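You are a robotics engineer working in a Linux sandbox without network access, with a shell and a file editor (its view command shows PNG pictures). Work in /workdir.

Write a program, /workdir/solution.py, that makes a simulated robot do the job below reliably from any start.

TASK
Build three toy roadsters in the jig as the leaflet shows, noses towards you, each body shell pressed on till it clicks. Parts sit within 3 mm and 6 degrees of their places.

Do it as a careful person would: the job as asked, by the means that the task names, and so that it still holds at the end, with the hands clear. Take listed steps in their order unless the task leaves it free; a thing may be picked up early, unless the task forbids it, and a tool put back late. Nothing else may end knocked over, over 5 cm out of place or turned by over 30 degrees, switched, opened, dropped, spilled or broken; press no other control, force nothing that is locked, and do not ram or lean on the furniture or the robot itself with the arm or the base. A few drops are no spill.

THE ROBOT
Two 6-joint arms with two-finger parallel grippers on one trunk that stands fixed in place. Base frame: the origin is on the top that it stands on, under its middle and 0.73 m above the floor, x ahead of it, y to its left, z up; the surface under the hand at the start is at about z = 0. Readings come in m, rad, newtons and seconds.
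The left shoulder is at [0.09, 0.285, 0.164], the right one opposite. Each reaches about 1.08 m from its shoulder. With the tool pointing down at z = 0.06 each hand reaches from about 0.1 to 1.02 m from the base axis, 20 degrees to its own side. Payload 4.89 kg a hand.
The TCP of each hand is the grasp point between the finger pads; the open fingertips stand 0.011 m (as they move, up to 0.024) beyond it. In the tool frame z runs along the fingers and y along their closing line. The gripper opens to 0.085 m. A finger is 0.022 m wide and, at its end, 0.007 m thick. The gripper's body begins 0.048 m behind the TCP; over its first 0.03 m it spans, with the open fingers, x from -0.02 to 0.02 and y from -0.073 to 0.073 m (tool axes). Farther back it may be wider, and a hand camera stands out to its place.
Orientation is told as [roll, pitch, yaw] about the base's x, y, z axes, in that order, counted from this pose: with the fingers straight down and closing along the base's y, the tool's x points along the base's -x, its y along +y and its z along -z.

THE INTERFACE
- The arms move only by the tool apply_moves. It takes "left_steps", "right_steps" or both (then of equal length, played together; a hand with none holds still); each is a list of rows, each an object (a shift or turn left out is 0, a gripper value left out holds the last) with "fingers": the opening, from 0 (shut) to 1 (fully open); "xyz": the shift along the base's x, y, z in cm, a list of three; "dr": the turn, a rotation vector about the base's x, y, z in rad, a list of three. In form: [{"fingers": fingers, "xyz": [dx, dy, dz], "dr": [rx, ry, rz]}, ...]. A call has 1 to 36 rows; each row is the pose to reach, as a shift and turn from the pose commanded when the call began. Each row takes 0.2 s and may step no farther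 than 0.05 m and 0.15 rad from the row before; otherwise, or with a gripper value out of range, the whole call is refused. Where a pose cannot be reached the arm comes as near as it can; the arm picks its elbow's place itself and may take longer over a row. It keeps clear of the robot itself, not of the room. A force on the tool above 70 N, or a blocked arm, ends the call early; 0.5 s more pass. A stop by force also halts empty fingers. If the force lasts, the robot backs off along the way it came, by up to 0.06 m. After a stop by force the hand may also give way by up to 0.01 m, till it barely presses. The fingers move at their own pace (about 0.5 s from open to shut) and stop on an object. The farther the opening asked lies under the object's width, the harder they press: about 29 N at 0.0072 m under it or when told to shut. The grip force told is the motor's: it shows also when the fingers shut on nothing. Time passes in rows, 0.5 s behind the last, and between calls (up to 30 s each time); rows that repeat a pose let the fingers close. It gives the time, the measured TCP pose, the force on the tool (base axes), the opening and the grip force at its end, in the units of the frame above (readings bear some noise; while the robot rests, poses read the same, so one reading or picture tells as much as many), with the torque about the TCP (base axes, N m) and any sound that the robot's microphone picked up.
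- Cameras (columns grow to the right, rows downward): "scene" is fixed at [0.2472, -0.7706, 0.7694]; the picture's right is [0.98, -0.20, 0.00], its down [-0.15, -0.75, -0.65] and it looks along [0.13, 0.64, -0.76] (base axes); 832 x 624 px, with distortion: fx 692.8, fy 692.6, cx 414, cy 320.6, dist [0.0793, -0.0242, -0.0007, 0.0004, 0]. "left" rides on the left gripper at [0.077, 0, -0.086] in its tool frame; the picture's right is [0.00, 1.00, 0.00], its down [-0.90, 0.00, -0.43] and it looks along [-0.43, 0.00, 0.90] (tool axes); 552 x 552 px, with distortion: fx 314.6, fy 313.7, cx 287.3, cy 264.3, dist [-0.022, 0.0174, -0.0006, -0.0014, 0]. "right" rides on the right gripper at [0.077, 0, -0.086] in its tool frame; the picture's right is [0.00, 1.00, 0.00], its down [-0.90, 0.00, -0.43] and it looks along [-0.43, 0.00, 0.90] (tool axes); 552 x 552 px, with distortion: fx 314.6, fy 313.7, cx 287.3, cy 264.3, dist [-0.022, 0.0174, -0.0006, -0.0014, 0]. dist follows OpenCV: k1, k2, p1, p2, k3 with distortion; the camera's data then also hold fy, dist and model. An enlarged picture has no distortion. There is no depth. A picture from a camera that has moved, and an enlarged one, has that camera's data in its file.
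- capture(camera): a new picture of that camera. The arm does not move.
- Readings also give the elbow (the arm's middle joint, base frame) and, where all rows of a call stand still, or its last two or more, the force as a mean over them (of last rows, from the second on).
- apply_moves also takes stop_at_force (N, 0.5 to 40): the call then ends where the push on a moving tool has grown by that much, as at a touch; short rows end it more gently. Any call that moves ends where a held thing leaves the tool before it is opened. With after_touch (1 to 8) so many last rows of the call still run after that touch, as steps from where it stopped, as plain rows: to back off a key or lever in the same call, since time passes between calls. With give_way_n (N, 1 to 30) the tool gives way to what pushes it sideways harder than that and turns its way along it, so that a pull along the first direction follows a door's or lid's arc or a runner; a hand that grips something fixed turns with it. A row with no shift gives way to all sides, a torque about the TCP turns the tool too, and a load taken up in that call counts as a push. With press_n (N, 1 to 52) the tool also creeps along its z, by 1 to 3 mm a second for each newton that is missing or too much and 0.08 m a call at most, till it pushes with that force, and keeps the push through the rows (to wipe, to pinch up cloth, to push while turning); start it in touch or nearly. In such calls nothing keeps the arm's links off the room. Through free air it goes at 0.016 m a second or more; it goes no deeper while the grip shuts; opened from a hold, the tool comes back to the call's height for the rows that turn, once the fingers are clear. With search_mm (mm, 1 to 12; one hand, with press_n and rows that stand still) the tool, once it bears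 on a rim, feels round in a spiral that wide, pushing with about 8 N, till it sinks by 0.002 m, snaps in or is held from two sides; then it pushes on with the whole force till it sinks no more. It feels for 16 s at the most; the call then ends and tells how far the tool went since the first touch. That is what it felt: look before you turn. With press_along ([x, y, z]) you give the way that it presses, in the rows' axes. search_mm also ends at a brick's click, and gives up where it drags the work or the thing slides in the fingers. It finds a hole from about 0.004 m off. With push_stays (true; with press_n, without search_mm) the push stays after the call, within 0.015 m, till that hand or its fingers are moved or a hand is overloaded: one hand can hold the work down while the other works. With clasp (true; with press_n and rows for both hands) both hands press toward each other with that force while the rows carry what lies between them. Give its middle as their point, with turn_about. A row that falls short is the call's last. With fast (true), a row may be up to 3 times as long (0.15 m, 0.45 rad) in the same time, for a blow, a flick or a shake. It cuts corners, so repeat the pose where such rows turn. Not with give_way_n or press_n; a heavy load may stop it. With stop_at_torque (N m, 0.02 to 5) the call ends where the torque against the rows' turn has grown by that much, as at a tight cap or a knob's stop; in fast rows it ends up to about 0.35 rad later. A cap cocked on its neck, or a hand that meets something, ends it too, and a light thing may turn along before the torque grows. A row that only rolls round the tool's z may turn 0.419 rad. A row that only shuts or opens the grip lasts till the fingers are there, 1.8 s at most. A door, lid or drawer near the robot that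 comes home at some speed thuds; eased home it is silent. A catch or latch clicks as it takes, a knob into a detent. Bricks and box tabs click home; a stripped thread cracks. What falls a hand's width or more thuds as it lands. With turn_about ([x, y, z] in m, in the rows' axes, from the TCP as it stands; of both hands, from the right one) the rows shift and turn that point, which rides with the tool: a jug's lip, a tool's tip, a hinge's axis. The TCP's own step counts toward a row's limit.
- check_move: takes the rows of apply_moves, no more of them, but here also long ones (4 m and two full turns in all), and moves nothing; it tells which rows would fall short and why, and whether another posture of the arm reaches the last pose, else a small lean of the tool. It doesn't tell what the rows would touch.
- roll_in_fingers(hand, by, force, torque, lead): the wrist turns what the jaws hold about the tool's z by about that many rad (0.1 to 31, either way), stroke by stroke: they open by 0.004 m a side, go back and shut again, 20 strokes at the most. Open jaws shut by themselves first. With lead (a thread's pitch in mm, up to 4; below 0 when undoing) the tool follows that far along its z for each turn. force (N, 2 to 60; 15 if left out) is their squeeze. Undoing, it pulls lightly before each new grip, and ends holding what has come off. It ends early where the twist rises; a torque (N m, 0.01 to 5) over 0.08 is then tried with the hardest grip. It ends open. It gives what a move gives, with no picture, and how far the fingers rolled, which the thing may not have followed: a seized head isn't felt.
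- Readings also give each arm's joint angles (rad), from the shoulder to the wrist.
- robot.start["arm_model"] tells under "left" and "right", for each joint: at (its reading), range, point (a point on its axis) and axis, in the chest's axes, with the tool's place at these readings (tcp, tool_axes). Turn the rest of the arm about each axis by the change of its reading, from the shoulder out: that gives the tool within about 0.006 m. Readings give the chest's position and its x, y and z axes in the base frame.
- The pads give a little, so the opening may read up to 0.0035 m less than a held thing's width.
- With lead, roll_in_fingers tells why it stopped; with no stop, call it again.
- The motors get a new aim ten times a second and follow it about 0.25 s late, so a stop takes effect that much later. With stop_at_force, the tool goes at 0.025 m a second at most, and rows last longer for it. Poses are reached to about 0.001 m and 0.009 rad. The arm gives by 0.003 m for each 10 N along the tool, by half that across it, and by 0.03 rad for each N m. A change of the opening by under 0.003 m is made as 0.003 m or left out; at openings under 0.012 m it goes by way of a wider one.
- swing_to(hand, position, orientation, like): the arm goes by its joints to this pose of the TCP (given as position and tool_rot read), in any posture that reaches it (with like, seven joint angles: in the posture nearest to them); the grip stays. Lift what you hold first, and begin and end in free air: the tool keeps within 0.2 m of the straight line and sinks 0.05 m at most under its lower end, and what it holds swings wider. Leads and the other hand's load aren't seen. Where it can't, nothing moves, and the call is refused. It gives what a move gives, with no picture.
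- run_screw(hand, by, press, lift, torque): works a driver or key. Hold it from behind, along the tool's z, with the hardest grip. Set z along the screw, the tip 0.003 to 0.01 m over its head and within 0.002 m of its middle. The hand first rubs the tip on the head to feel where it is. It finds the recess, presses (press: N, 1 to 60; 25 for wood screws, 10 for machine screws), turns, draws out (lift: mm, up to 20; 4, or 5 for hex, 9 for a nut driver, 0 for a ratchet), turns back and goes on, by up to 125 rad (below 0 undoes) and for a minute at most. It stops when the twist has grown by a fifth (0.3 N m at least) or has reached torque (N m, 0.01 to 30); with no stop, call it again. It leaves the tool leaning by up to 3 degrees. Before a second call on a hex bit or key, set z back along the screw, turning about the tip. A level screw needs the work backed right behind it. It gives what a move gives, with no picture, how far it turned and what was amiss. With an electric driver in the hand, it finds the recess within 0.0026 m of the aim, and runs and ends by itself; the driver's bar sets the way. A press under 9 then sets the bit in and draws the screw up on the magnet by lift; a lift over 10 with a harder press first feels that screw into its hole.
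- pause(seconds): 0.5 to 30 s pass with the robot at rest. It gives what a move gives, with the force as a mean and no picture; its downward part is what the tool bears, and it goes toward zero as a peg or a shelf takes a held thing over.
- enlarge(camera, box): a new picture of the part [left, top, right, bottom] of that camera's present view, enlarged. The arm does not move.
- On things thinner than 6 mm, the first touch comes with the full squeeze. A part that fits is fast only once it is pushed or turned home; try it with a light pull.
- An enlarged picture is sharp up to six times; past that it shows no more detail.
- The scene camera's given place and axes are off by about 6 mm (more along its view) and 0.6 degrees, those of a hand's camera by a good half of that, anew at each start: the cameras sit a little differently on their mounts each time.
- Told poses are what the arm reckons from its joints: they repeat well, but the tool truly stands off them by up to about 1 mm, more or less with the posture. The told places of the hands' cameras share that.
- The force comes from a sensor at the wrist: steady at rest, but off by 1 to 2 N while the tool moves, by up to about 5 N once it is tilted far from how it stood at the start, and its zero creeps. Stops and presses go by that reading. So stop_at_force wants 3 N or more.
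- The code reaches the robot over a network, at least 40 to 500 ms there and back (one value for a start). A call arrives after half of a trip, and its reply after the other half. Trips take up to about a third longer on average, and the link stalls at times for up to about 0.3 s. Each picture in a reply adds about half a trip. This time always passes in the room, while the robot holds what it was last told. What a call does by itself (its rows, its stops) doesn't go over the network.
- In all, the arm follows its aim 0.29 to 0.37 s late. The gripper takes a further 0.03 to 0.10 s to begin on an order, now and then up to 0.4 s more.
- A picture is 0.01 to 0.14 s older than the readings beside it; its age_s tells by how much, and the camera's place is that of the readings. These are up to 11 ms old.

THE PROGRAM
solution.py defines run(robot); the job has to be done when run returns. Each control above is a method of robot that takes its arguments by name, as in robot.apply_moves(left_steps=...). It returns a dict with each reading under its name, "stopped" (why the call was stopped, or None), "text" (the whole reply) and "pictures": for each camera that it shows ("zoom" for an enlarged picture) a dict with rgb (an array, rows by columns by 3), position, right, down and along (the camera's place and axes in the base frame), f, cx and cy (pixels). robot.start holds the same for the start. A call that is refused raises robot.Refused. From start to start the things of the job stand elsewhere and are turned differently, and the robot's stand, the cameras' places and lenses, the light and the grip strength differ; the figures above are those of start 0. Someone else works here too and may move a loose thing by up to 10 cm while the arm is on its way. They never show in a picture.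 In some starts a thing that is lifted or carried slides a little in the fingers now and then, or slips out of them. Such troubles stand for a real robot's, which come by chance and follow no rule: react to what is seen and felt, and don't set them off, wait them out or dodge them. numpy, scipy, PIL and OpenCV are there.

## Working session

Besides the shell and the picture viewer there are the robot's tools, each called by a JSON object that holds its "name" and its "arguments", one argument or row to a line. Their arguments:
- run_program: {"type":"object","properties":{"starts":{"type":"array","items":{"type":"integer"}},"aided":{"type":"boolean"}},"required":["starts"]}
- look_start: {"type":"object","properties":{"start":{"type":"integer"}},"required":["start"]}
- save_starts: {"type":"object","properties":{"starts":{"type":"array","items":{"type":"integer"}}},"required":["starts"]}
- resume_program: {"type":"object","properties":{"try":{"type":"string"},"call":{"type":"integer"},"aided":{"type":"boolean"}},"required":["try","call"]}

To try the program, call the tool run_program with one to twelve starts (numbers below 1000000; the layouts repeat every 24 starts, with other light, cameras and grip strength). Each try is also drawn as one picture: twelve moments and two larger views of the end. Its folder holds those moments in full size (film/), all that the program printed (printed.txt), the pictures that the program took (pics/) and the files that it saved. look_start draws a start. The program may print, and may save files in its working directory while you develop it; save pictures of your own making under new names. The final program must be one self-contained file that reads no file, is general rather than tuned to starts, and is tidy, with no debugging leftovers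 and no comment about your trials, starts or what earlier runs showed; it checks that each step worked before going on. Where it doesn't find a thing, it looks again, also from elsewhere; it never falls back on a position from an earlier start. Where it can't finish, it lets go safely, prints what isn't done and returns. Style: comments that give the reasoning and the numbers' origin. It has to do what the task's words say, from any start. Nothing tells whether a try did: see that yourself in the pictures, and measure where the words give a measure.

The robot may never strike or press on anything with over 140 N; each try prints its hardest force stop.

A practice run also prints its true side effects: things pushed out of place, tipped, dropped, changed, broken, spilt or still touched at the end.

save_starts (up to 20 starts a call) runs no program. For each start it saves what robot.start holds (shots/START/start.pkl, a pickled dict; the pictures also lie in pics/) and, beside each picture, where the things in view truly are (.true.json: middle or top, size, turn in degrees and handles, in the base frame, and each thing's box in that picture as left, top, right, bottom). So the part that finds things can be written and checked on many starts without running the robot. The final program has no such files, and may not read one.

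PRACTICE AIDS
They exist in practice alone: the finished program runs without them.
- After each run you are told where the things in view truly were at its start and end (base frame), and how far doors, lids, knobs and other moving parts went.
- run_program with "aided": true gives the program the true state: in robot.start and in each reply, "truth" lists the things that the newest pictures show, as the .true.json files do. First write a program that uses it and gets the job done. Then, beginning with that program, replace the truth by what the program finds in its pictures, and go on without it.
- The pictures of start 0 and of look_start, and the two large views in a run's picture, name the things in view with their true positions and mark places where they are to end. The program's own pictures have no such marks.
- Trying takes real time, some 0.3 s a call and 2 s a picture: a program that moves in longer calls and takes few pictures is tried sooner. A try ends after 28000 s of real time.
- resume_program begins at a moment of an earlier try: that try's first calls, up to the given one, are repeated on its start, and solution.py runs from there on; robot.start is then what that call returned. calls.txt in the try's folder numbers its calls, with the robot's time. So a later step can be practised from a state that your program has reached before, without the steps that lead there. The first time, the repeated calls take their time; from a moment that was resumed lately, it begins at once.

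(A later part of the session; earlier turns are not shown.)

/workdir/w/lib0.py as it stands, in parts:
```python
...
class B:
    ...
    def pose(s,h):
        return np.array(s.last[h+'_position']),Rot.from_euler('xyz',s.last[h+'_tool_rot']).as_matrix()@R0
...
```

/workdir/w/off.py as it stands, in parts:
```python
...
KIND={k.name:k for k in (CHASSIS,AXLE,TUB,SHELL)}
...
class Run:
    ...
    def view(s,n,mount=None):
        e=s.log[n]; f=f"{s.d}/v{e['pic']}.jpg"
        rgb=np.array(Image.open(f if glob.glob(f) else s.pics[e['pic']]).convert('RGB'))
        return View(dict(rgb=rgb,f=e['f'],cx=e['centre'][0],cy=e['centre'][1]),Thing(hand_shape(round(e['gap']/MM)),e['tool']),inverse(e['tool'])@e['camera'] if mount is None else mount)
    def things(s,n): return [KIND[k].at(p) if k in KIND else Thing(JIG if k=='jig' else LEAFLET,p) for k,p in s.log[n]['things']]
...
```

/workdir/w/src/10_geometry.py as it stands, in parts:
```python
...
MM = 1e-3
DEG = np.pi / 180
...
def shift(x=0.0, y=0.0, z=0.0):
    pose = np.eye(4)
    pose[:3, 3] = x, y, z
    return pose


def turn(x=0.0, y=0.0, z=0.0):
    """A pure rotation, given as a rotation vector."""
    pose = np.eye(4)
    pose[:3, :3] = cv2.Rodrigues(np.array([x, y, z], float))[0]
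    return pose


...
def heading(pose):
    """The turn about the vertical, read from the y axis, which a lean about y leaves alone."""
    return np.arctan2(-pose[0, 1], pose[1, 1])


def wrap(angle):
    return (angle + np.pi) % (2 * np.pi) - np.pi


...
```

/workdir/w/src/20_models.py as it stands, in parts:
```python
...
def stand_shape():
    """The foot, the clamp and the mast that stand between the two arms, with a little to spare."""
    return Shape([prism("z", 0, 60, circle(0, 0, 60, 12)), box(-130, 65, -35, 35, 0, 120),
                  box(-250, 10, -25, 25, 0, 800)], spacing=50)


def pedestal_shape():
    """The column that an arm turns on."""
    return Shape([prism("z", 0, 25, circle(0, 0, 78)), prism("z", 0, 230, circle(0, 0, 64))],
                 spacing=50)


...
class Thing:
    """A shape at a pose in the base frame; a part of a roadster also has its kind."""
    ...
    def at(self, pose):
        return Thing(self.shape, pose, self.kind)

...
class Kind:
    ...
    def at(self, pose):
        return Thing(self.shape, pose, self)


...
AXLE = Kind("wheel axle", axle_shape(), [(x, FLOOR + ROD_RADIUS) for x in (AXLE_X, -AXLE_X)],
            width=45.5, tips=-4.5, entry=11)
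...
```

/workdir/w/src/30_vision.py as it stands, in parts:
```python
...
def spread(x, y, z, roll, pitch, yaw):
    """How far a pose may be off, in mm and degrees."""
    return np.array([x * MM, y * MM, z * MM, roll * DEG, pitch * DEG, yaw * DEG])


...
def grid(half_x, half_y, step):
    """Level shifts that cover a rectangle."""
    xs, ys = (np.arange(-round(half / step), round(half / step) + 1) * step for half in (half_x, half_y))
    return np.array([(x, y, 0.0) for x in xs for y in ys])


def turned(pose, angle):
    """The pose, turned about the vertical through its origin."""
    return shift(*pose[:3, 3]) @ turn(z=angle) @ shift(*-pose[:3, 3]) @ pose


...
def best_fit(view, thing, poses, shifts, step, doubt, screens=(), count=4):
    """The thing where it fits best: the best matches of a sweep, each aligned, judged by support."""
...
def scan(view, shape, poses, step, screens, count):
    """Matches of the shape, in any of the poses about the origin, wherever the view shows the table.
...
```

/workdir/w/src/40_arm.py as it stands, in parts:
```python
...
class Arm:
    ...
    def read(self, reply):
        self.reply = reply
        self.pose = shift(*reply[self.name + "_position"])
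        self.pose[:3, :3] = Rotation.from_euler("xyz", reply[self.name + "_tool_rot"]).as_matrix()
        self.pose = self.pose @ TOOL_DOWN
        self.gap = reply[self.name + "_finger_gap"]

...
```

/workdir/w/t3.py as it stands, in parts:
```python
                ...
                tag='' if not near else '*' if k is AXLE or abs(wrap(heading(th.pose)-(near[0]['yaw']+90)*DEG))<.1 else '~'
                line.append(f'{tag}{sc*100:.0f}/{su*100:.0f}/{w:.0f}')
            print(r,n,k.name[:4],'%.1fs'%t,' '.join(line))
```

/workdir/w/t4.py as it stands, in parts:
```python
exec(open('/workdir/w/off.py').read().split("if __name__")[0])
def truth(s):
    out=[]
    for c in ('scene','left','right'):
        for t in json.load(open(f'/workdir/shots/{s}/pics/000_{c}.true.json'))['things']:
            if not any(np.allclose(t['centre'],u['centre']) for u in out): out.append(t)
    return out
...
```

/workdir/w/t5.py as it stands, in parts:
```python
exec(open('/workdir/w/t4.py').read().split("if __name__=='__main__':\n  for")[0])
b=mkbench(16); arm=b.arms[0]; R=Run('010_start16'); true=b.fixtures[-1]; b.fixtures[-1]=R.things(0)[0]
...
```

View /workdir/w/a.png

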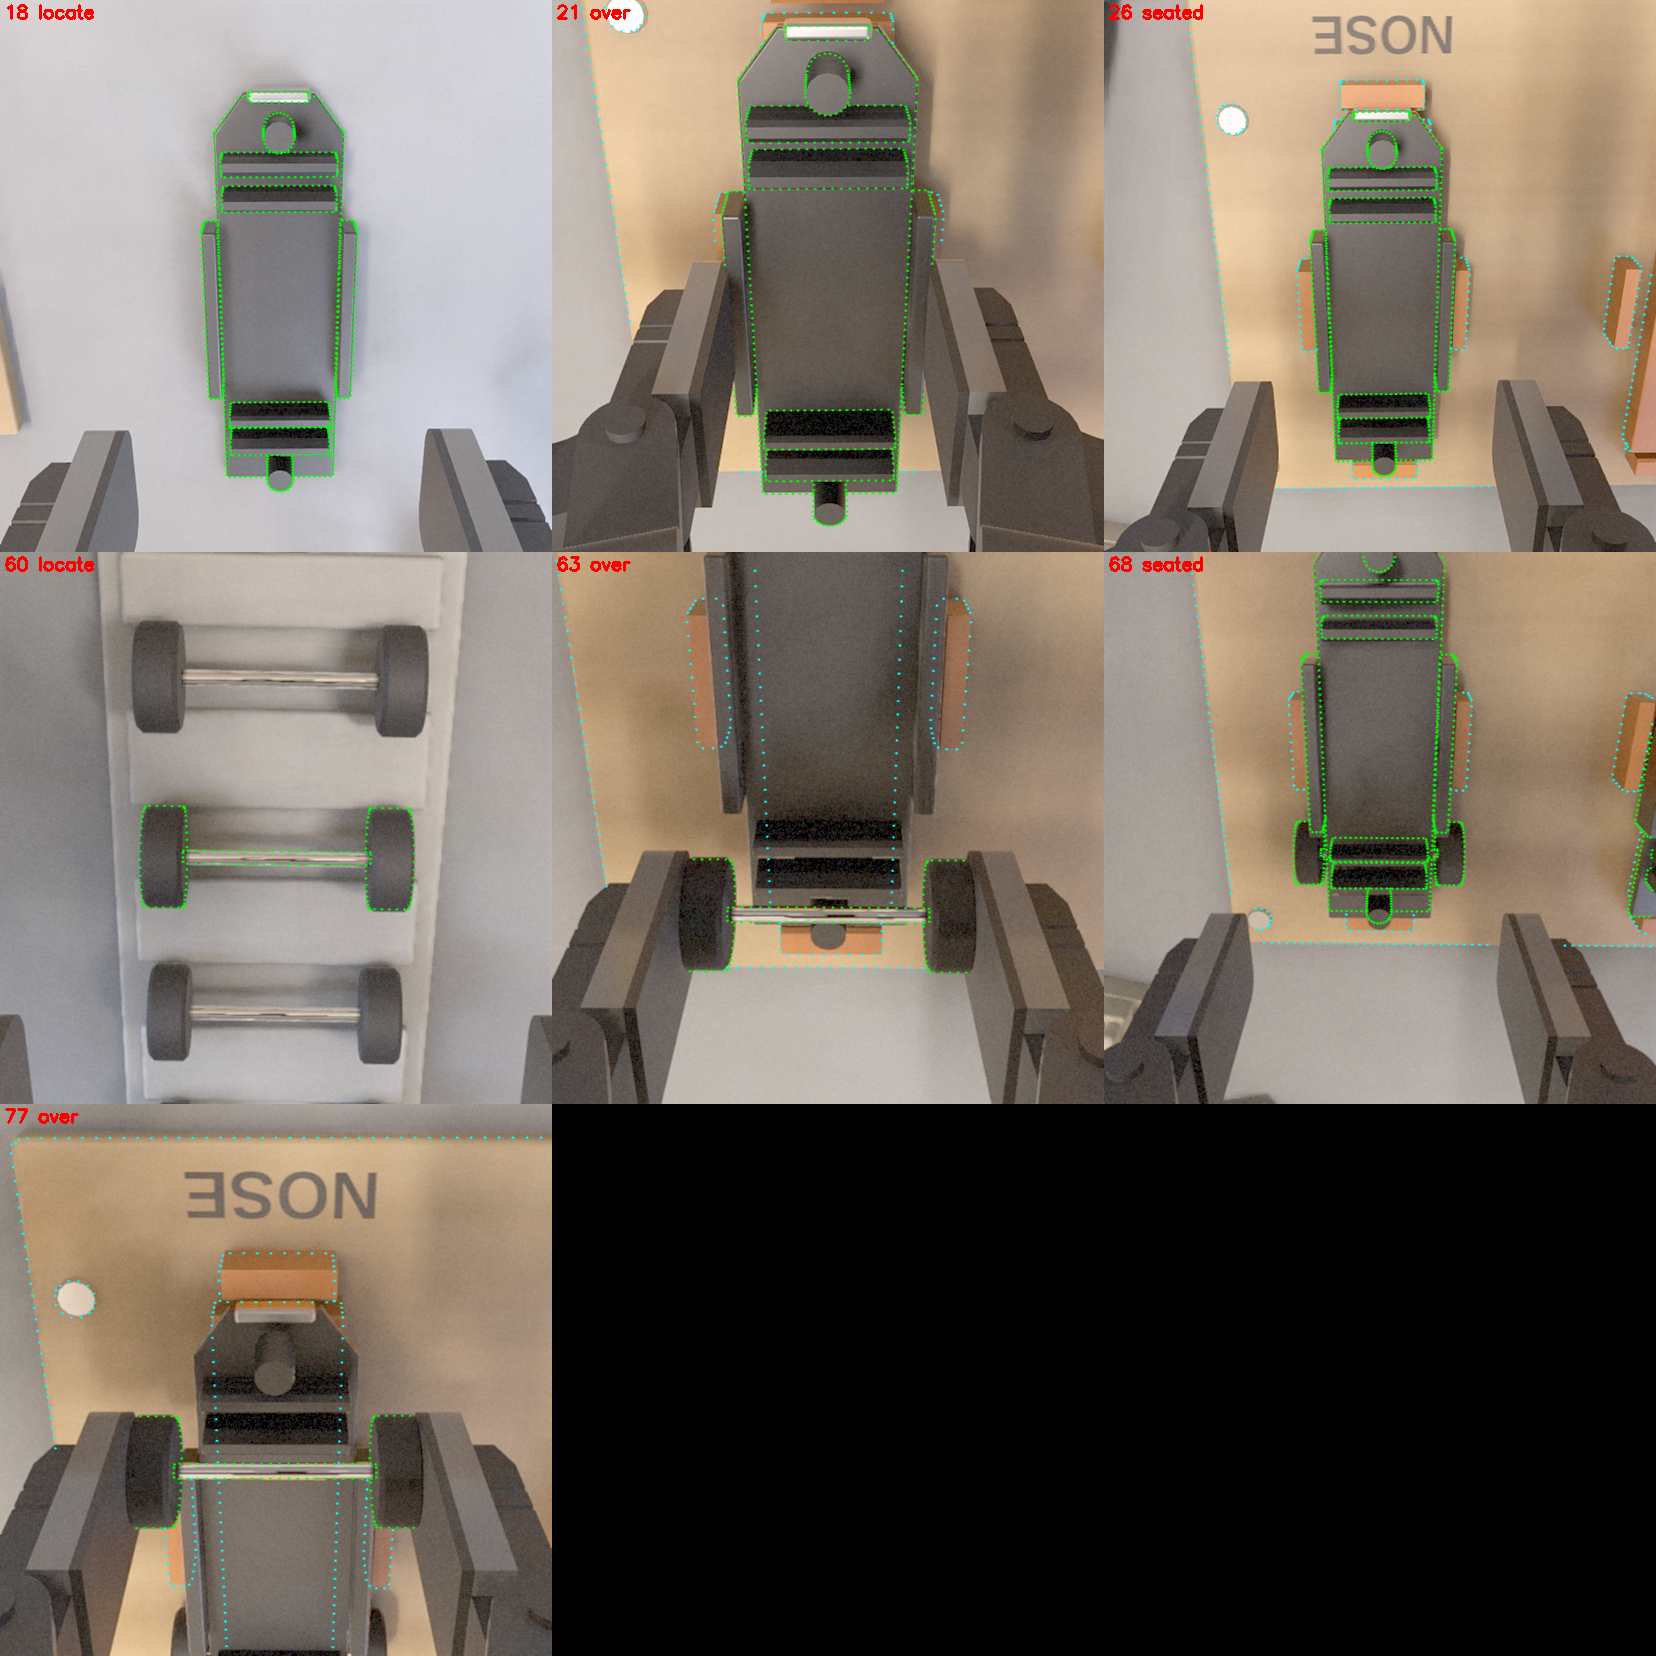

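```bash
cd /workdir; ls runs/009_start0/pics | sed 's/^[0-9]*_//' | sort | uniq -c; du -sh runs/*; df -h . | tail -1; python3 w/t3.py | cut -c1-190
```

```text
      1 left.json
      1 left.png
      1 right.json
      1 right.png
      1 scene.json
      1 scene.png
     92 zoom.json
     92 zoom.png
13M	runs/003_start7
39M	runs/004_start7
23M	runs/005_start7
16M	runs/006_start9
5.8M	runs/007_start16
13M	runs/008_start0
12M	runs/008_start16
11M	runs/008_start21
45M	runs/009_start0
36M	runs/009_start16
23M	runs/010_start16
25M	runs/010_start40
/dev/vda        252G  1.8G   80G   3% /
008_start0 8 chas 3.6s 22/21/519 21/22/521
008_start0 8 whee 1.9s 36/43/136 31/42/134 31/41/137 30/39/136 30/39/136 30/41/135 29/35/134 28/37/133 27/36/135 27/33/135 26/36/136 26/33/131
008_start0 8 seat 3.2s *39/65/334 *39/72/314 ~33/47/317 ~32/55/331 29/34/336 27/37/326 26/35/322 25/35/336 25/39/322 25/31/309 24/36/327 24/37/322
008_start0 8 body 4.9s *53/77/432 *50/77/437 *46/64/440 ~45/51/439 ~44/56/434 *42/49/437 *41/57/439 *38/46/433 36/42/440 24/31/407 22/28/405 22/31/437
008_start0 9 chas 2.6s 
008_start0 9 whee 1.3s 30/37/134 28/44/136 26/34/114 25/31/134 25/27/134 25/41/136 25/32/134 23/25/130 22/30/134 21/29/104 21/41/131 21/33/131
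008_start0 9 seat 2.1s *48/70/332 *41/63/315 ~36/48/314 ~33/55/316 22/27/330 ~21/35/316
008_start0 9 body 3.4s *23/77/156 *23/44/164 22/26/317 22/29/366 *21/76/169 21/21/432
008_start0 15 chas 3.1s ~50/59/518 *48/67/516 *46/45/520 ~41/44/521 *40/66/521 *39/66/521 ~38/60/520 ~36/60/520 ~36/59/520 ~34/40/521 33/44/517 28/41/520
008_start0 15 whee 1.5s *48/74/130 *43/65/118 38/53/129 34/57/109 30/45/134 *30/51/130 29/49/130 27/42/110 27/41/134 26/44/134 25/38/108 25/35/133
008_start0 15 seat 2.6s 30/37/316 28/32/315 28/32/317 27/30/317 25/39/332 24/23/319 24/28/319 23/24/324 23/37/319 23/24/315 23/28/315 22/43/308
008_start0 15 body 4.3s 23/24/440 23/22/443 22/25/394 22/18/300 22/26/396 21/24/229 21/23/397 21/25/437
008_start0 16 chas 2.8s ~45/44/516 *43/56/514 *34/45/513 ~32/59/277 *29/63/258 28/42/269 21/36/314 20/35/320
008_start0 16 whee 1.4s *41/55/135 *39/74/138 *39/55/137 *35/51/136 34/47/136 *33/66/138 *32/66/137 *31/70/137 *30/68/137 *29/54/137 28/21/134 28/37/133
008_start0 16 seat 2.3s 32/42/235 30/38/316 28/38/313 26/32/317 26/33/239 25/30/298 21/40/312 21/35/343 21/42/359
008_start0 16 body 3.6s 26/26/435 26/26/436 24/34/449 24/40/412 24/24/434 23/43/449 22/27/336 22/26/347 21/35/444
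008_start21 8 chas 3.4s 23/32/522 23/22/524 22/24/522 21/23/225 20/20/520
008_start21 8 whee 1.7s 38/44/137 33/39/134 31/37/133 30/41/137 30/38/137 29/26/134 29/40/138 28/37/134 28/35/133 27/44/138 27/34/133 27/46/134
008_start21 8 seat 3.1s *42/74/311 *32/74/197 ~31/59/327 31/25/332 *30/70/272 30/29/317 29/42/332 25/29/333 ~25/52/278 25/41/234 ~25/55/203 24/30/315
008_start21 8 body 4.7s *59/71/444 *58/71/437 *57/81/392 *54/71/444 *54/51/438 *49/51/438 *46/49/437 ~45/44/438 ~42/48/444 33/40/404 28/28/392 28/19/241
008_start21 9 chas 2.2s 
008_start21 9 whee 1.1s 28/34/136 26/31/108 26/32/134 26/27/132 25/39/136 24/40/136 24/25/134 23/44/132 23/30/133 22/39/108 22/31/134 22/28/131
008_start21 9 seat 1.9s *48/74/315 *45/61/319 *37/65/309 ~35/55/317 ~34/48/334 ~30/49/311 *25/37/309 24/34/325 22/39/317
008_start21 9 body 2.9s 
008_start21 15 chas 3.4s ~42/45/531 *42/51/532 *40/54/522 *39/54/522 ~38/47/533 ~38/52/523 *35/53/533 *33/48/533 ~32/39/519 22/22/527 22/30/531 20/28/530
008_start21 15 whee 1.6s *65/82/125 *61/81/130 *60/81/129 *56/81/129 *56/81/130 *54/81/130 *39/56/130 *39/49/128 *38/59/130 *36/55/128 *36/49/130 *33/52/129
008_start21 15 seat 2.9s 29/34/318 26/35/327 25/35/318 25/33/308 25/28/336 24/35/322 24/41/337 24/34/319 24/36/314 23/39/294 23/34/327 22/35/321
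008_start21 15 body 4.4s 28/29/435 26/40/433 26/33/437 25/27/435 23/29/283 23/38/434 22/24/437 21/40/428 21/20/408 20/34/434
008_start21 16 chas 2.2s 29/44/267 *29/66/251 ~29/53/262
008_start21 16 whee 1.2s *51/81/136 *49/75/131 *47/64/135 *46/75/136 40/57/135 *38/70/136 37/53/136 *36/56/137 33/52/135 32/49/137 *31/70/132 *31/46/136
008_start21 16 seat 2.0s 28/36/262 26/40/238 22/34/260 20/38/335 20/31/313
008_start21 16 body 3.3s 27/47/387 25/40/405 25/45/440 25/39/447 25/38/439 24/39/393 24/39/387 23/37/438 21/40/441 20/23/261
```

```bash
cd /workdir; grep -n -A26 '^\[231' runs/009_start0/printed.txt | cut -c1-250; python3 - <<'E'
import json
d=json.load(open('/workdir/shots/0/pics/000_scene.true.json'))
print(d.keys()); 
for t in d['things'][:1]+d['things'][-2:]: print(t)
print([t['name'] for t in d['things']])
E
```

```text
294:[231 912s] press  [ 2.36  1.28 -5.65  0.51 -0.22  0.17] clock: 671.3
295-left_position: [-0.0497, 0.2, 0.3799]
296-left_tool_rot: [-0.003, 0.0, -1.501]
297-left_ft_force: [-0.7, 0.5, 0.6]
298-left_mean force: [-0.8, 0.73, 0.44]
299-left_ft_torque: [-0.06, -0.09, -0.02]
300-left_finger_gap: 0.0351
301-left_gripper_force: 0.1
302-left_joint angles: [1.452, -0.675, 0.0, 1.918, 1.243, 1.567, -0.049]
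303-left_elbow: [0.022, 0.683, 0.496]
304-right_position: [0.2873, 0.0212, 0.0392]
305-right_tool_rot: [-0.016, 0.174, -0.021]
306-right_ft_force: [-2.6, -3.1, 29.0]
307-right_mean force: [-2.05, -3.36, 23.92]
308-right_ft_torque: [0.06, -0.04, 0.12]
309-right_finger_gap: 0.0437
310-right_gripper_force: 27.3
311-right_joint angles: [0.764, 0.304, 0.0, 2.058, 2.225, 1.457, 0.775]
312-right_elbow: [0.1469, -0.3271, 0.5699]
313-right joints allow a turn about the tool's z of: [2.269, -3.84]
314-chest position: [0.0, -0.0001, 0.1641]
315-chest axes: [[1.0, 0.0, 0.0003], [0.0, 1.0, 0.0], [-0.0003, 0.0, 1.0]]
316-heard: snap ['stopped', 'text', 'clock', 'left_position', 'left_tool_rot', 'left_ft_force', 'left_mean force', 'left_ft_torque', 'left_finger_gap', 'left_gripper_force', 'left_joint angles', 'left_elbow', 'right_position', 'right_tool_rot', 'righ
317-[232 919s] seated [0.93, 0.73, 0.0, 0.0, 0.0, 0.0, 0.61, 0.93, 0.61, 0.0, 0.0, 0.0, 0.71, 0.0, 0.83] [ 1.5   0.06 -0.21 -0.41 -0.58 -0.19] jig [281.72  20.12   0.92  -0.01  -0.21  -0.54]
318-[233 923s] grip  left 2.4 [  0.     0.    26.25   0.     0.   180.  ] 55.0 [ 200.49 -346.3    -3.07   -0.2    -0.07   -3.98]
319-[234 930s] locate [0.89] body shell [ 199.65 -345.56   -1.57   -0.33    0.2    -3.13] [-0.89  0.68  1.5  -0.13  0.26  0.85]
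320-[235 937s] closed  42.1 [-0.16 -0.2  -0.72  0.04  0.19  0.17] [-0.6, 0.9, 3.1] 21.9
dict_keys(['time_s', 'things'])
{'name': 'roadster chassis', 'centre': [0.318, 0.225, 0.007], 'size': [0.036, 0.104, 0.014], 'yaw': -92.0, 'tilt': 0, 'foot_top_z': [0.0, 0.014], 'box': [306, 162, 367, 182]}
{'name': 'body shell', 'centre': [0.2, -0.345, 0.015], 'size': [0.046, 0.114, 0.029], 'yaw': -93.0, 'tilt': 0, 'foot_top_z': [0.0, 0.029], 'box': [252, 446, 351, 496]}
{'name': 'roadster leaflet', 'centre': [0.57, -0.293, 0.133], 'size': [0.42, 0.193, 0.265], 'yaw': -76.0, 'tilt': 0, 'foot_top_z': [0.0, 0.265], 'box': [440, 120, 828, 564]}
['roadster chassis', 'wheel axle', 'wheel axle', 'seat tub', 'roadster chassis', 'wheel axle', 'wheel axle', 'seat tub', 'roadster chassis', 'wheel axle', 'wheel axle', 'seat tub', 'body shell', 'body shell', 'body shell', 'roadster leaflet']
```

```bash
cd /workdir; cat > w/t7.py <<'E'
exec(open('/workdir/w/t4.py').read().split("if __name__")[0].replace('.split("',".split('''").replace('XX','')) if 0 else None
exec(open('/workdir/w/off.py').read().split("if __name__")[0])
def truth(s):
    out=[]
    for c in ('scene','left','right'):
        for t in json.load(open(f'shots/{s}/pics/000_{c}.true.json'))['things']:
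            if not any(np.allclose(t['centre'],u['centre']) for u in out): out.append(t)
    return out
for r,s in (('008_start0',0),('008_start21',21),('009_start16',16)):
    R=Run(r); T=truth(s)
    fixed=[Thing(stand_shape(),np.eye(4))]+[Thing(pedestal_shape(),shift(.06,q*.42)) for q in (1,-1)]+R.things(1)+R.things(0)
    for n in [i for i,e in enumerate(R.log) if e['tag']=='survey'][:4]:
        v=R.view(n); jig=R.things(3)[0]
        for k in KIND.values():
            ms=scan(v,k.shape,[turn(z=a*DEG)@shift(z=.013*(k is AXLE)) for a in range(0,180 if k is AXLE else 360,6)],3*MM,fixed+[jig],6 if k is AXLE else 3); t=time.time()
            line=[]; done=[]
            for sc,p in ms[:24]:
                if sc<.24: break
                if any(np.linalg.norm(p[:2,3]-q[:2,3])<.007 for q in done): continue
                done.append(p)
                poses=[turned(p,(a+f)*DEG) for a in (-6,-4,-2,0,2,4,6) for f in ((0,) if k is AXLE else (0,180))]
                th=best_fit(v,k.at(p),poses,grid(.01,.01,1.2*MM),1.2*MM,spread(3,3,3 if k is AXLE else 1,.5,.5,4),[],4); su=th.merit
                near=[u for u in T if np.linalg.norm(np.array(u['centre'][:2])-th.pose[:2,3])<.005 and k.name in u['name']]
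                tag='' if not near else '*' if k is AXLE or abs(wrap(heading(th.pose)-(near[0]['yaw']+90)*DEG))<.1 else '~'
                line.append(f'{tag}{sc*100:.0f}/{su*100:.0f}')
            print(r,n,k.name[:4],'%.1fs'%(time.time()-t),' '.join(line))
E
sed -i 1d w/t7.py; python3 w/t7.py | cut -c1-130
```

```text
008_start0 8 chas 0.0s 
008_start0 8 whee 0.8s 36/45 31/45 31/44 30/41 30/42 29/45 28/42 27/43 27/40 25/45 24/34 24/36
008_start0 8 seat 0.7s *39/65 *39/72 29/38 27/39 25/37 25/45 25/45
008_start0 8 body 0.5s *53/77 *50/76 *46/63 24/31
008_start0 9 chas 0.0s 
008_start0 9 whee 0.3s 30/37 29/45 28/35 26/37 24/33
008_start0 9 seat 0.2s *48/70 *41/66
008_start0 9 body 0.0s 
008_start0 15 chas 0.5s *50/67 *46/66 *40/66 *28/65
008_start0 15 whee 0.4s *47/74 *44/76 30/45 28/41 27/44 24/37
008_start0 15 seat 0.5s 30/37 28/35 28/31 25/39 24/29
008_start0 15 body 0.0s 
008_start0 16 chas 0.2s *45/69 *32/63
008_start0 16 whee 0.8s *40/61 *39/73 *35/55 *33/67 *32/67 *32/70 28/44 27/39 27/22 27/39 27/45 25/44
008_start0 16 seat 0.4s 32/42 30/41 28/39 25/34
008_start0 16 body 0.4s 26/30 26/30 24/43
008_start21 8 chas 0.0s 
008_start21 8 whee 0.9s 37/48 33/39 31/38 30/44 30/44 29/40 28/39 28/35 27/48 27/47 27/35 25/41 25/39 24/40
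008_start21 8 seat 0.5s *42/74 *32/73 31/43 *30/70 25/37
008_start21 8 body 0.8s *59/71 *58/71 *57/81 33/39 28/25 26/34
008_start21 9 chas 0.0s 
008_start21 9 whee 0.2s 27/41 27/34 26/41 25/32
008_start21 9 seat 0.3s *48/74 *45/61 *37/65
008_start21 9 body 0.0s 
008_start21 15 chas 0.4s *42/51 *40/53 *38/56
008_start21 15 whee 0.5s *66/81 *62/82 *58/81 *56/81 *52/82 *51/81 25/40
008_start21 15 seat 0.4s 29/35 26/34 25/35 25/32
008_start21 15 body 0.2s 28/33 26/41
008_start21 16 chas 0.1s *29/69
008_start21 16 whee 0.6s *51/80 *50/75 *49/77 *46/74 *39/73 *31/71 *26/71 26/29 25/35 *25/71
008_start21 16 seat 0.1s 28/42
008_start21 16 body 0.4s 27/47 25/40 25/46 25/43
009_start16 8 chas 0.0s 
009_start16 8 whee 0.7s 33/47 31/39 30/44 29/40 28/47 28/48 26/44 26/33 25/39 25/43 24/43 24/37
009_start16 8 seat 0.4s *43/77 *37/68 *36/75 26/34 24/32
009_start16 8 body 0.3s *55/79 *54/75 *52/84
009_start16 9 chas 0.1s 31/37
009_start16 9 whee 0.5s 34/35 29/50 28/35 28/37 27/43 26/31 25/29 25/41 25/32
009_start16 9 seat 0.4s *46/64 *45/78 *35/68 29/42 25/29
009_start16 9 body 0.1s *43/75
009_start16 15 chas 0.5s *50/50 *46/56 *40/58 *34/50 ~32/46
009_start16 15 whee 0.7s *52/75 *46/68 *41/73 *41/72 32/50 *29/68 29/38 29/59 27/40 *26/50 25/32 24/31
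009_start16 15 seat 0.4s 26/35 25/28 25/39 25/39 24/39
009_start16 15 body 0.1s 25/32
009_start16 16 chas 0.0s 
009_start16 16 whee 0.6s *51/88 *50/77 *45/81 *45/75 *42/71 *35/75 28/35 25/46 *25/71 *24/70 24/44
009_start16 16 seat 0.0s 
009_start16 16 body 0.0s 
```

```bash
cd /workdir; grep -h closed runs/009_start16/printed.txt runs/010_*/printed.txt | grep -v 'lean\|\] closed \[' | sed 's/  */ /g' | cut -c1-120; sed -n 1,12p runs/009_start0/calls.txt; python3 - <<'E'
import pickle
for r in ('009_start0','009_start16','010_start16','010_start40'):
    L=pickle.load(open(f'/workdir/runs/{r}/log.pkl','rb'))
    print(r,[round(e['gap']*1000,1) for e in L if 'gap' in e and e['things'] and e['things'][0][0]=='body shell' and e['tag'] in('over','carried','lifted','closed','lean carried')])
E
```

```text
[19 205s] closed 36.0 [ 0.04 0.18 0.14 0.14 0.04 -0.1 ] [0.0, -0.5, 0.5] 40.3
[35 262s] closed 36.0 [ 0.42 -0.18 -0.19 0.01 -0.01 -0.12] [0.1, -0.1, 2.9] 40.8
[54 369s] closed 36.0 [-0.35 -0.17 -0.03 0.05 0.04 -0.11] [0.1, -0.3, 0.1] 40.0
[64 403s] closed 46.1 [ 0.15 0.04 -0.2 -0.07 0. 0.18] [-0.3, -0.2, -0.8] 40.0
[74 441s] closed 45.6 [ 0.15 0.07 -0.38 -0.09 -0.12 -0.27] [-0.3, -0.4, -0.1] 40.1
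[84 475s] closed 46.1 [ 0.22 -0.46 0.16 0.14 0.11 0.02] [-0.4, -0.1, -0.4] 39.8
[94 512s] closed 46.1 [ 0.73 -0.43 0.24 0.26 -0.12 -0.06] [0.3, 0.2, -0.2] 40.5
[104 546s] closed 45.6 [ 0.34 -0.57 -0.08 -0.03 -0.11 -0.11] [0.1, 0.4, -0.6] 39.6
[114 581s] closed 45.6 [-0.59 -0.09 -0.19 -0.33 0.12 0.17] [0.3, 0.6, -0.3] 40.6
[124 624s] closed 27.1 [-0.17 -0.39 -0.05 0.1 -0.12 0.12] [-0.1, -0.2, 0.8] 40.1
[134 658s] closed 27.1 [ 0.04 -0.15 -0.41 0.14 -0.2 0.26] [0.2, -0.4, 0.9] 39.8
[144 693s] closed 27.1 [ 0.14 -0.24 0.24 -0.17 -0.16 -0.05] [0.1, -0.1, 0.6] 40.0
[170 766s] closed 41.5 [-0.25 -0.06 -0.63 0.22 -0.08 0.15] [0.6, -0.9, 0.8] 26.9
[182 816s] closed 41.5 [-0.17 -0.26 -0.14 0.05 -0.18 0.06] [1.0, 1.0, -0.4] 26.2
[196 875s] closed 41.5 [-0.04 -0.51 -0.12 0.2 0. -0.06] [0.8, 1.4, 1.5] 24.9
[11 88s] closed 41.5 [-0.17 0.12 0. 0.19 -0.05 -0.13] [0.0, 0.1, 0.2] 26.8
[41 221s] closed 27.1 [-0.24 0.33 -0.69 -0.06 -0.22 0.06] [-0.3, -0.4, 0.6] 40.4
[11 82s] closed 42.0 [-0.01 -0.33 -0.48 -0.03 -0.16 0.08] [0.4, -0.4, 0.1] 19.4
[41 206s] closed 27.3 [ 0.37 -0.07 0.19 -0.12 0.01 -0.19] [-0.1, 0.2, 0.8] 31.2
1 1.2 s apply_moves
2 2.4 s apply_moves
3 2.5 s check_move
4 5.3 s apply_moves
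5 5.5 s enlarge
6 8.1 s check_move
7 10.9 s apply_moves
8 11.0 s enlarge
9 13.6 s check_move
10 17.2 s apply_moves
11 17.4 s check_move
12 20.2 s apply_moves
009_start0 [41.7, 43.3, 42.1, 42.1, 41.7, 41.7]
009_start16 [41.3, 41.3, 41.5, 41.5, 41.5, 41.5]
010_start16 [41.5, 41.5, 41.5, 41.5]
010_start40 [42.0, 42.0, 42.0, 42.0]
```

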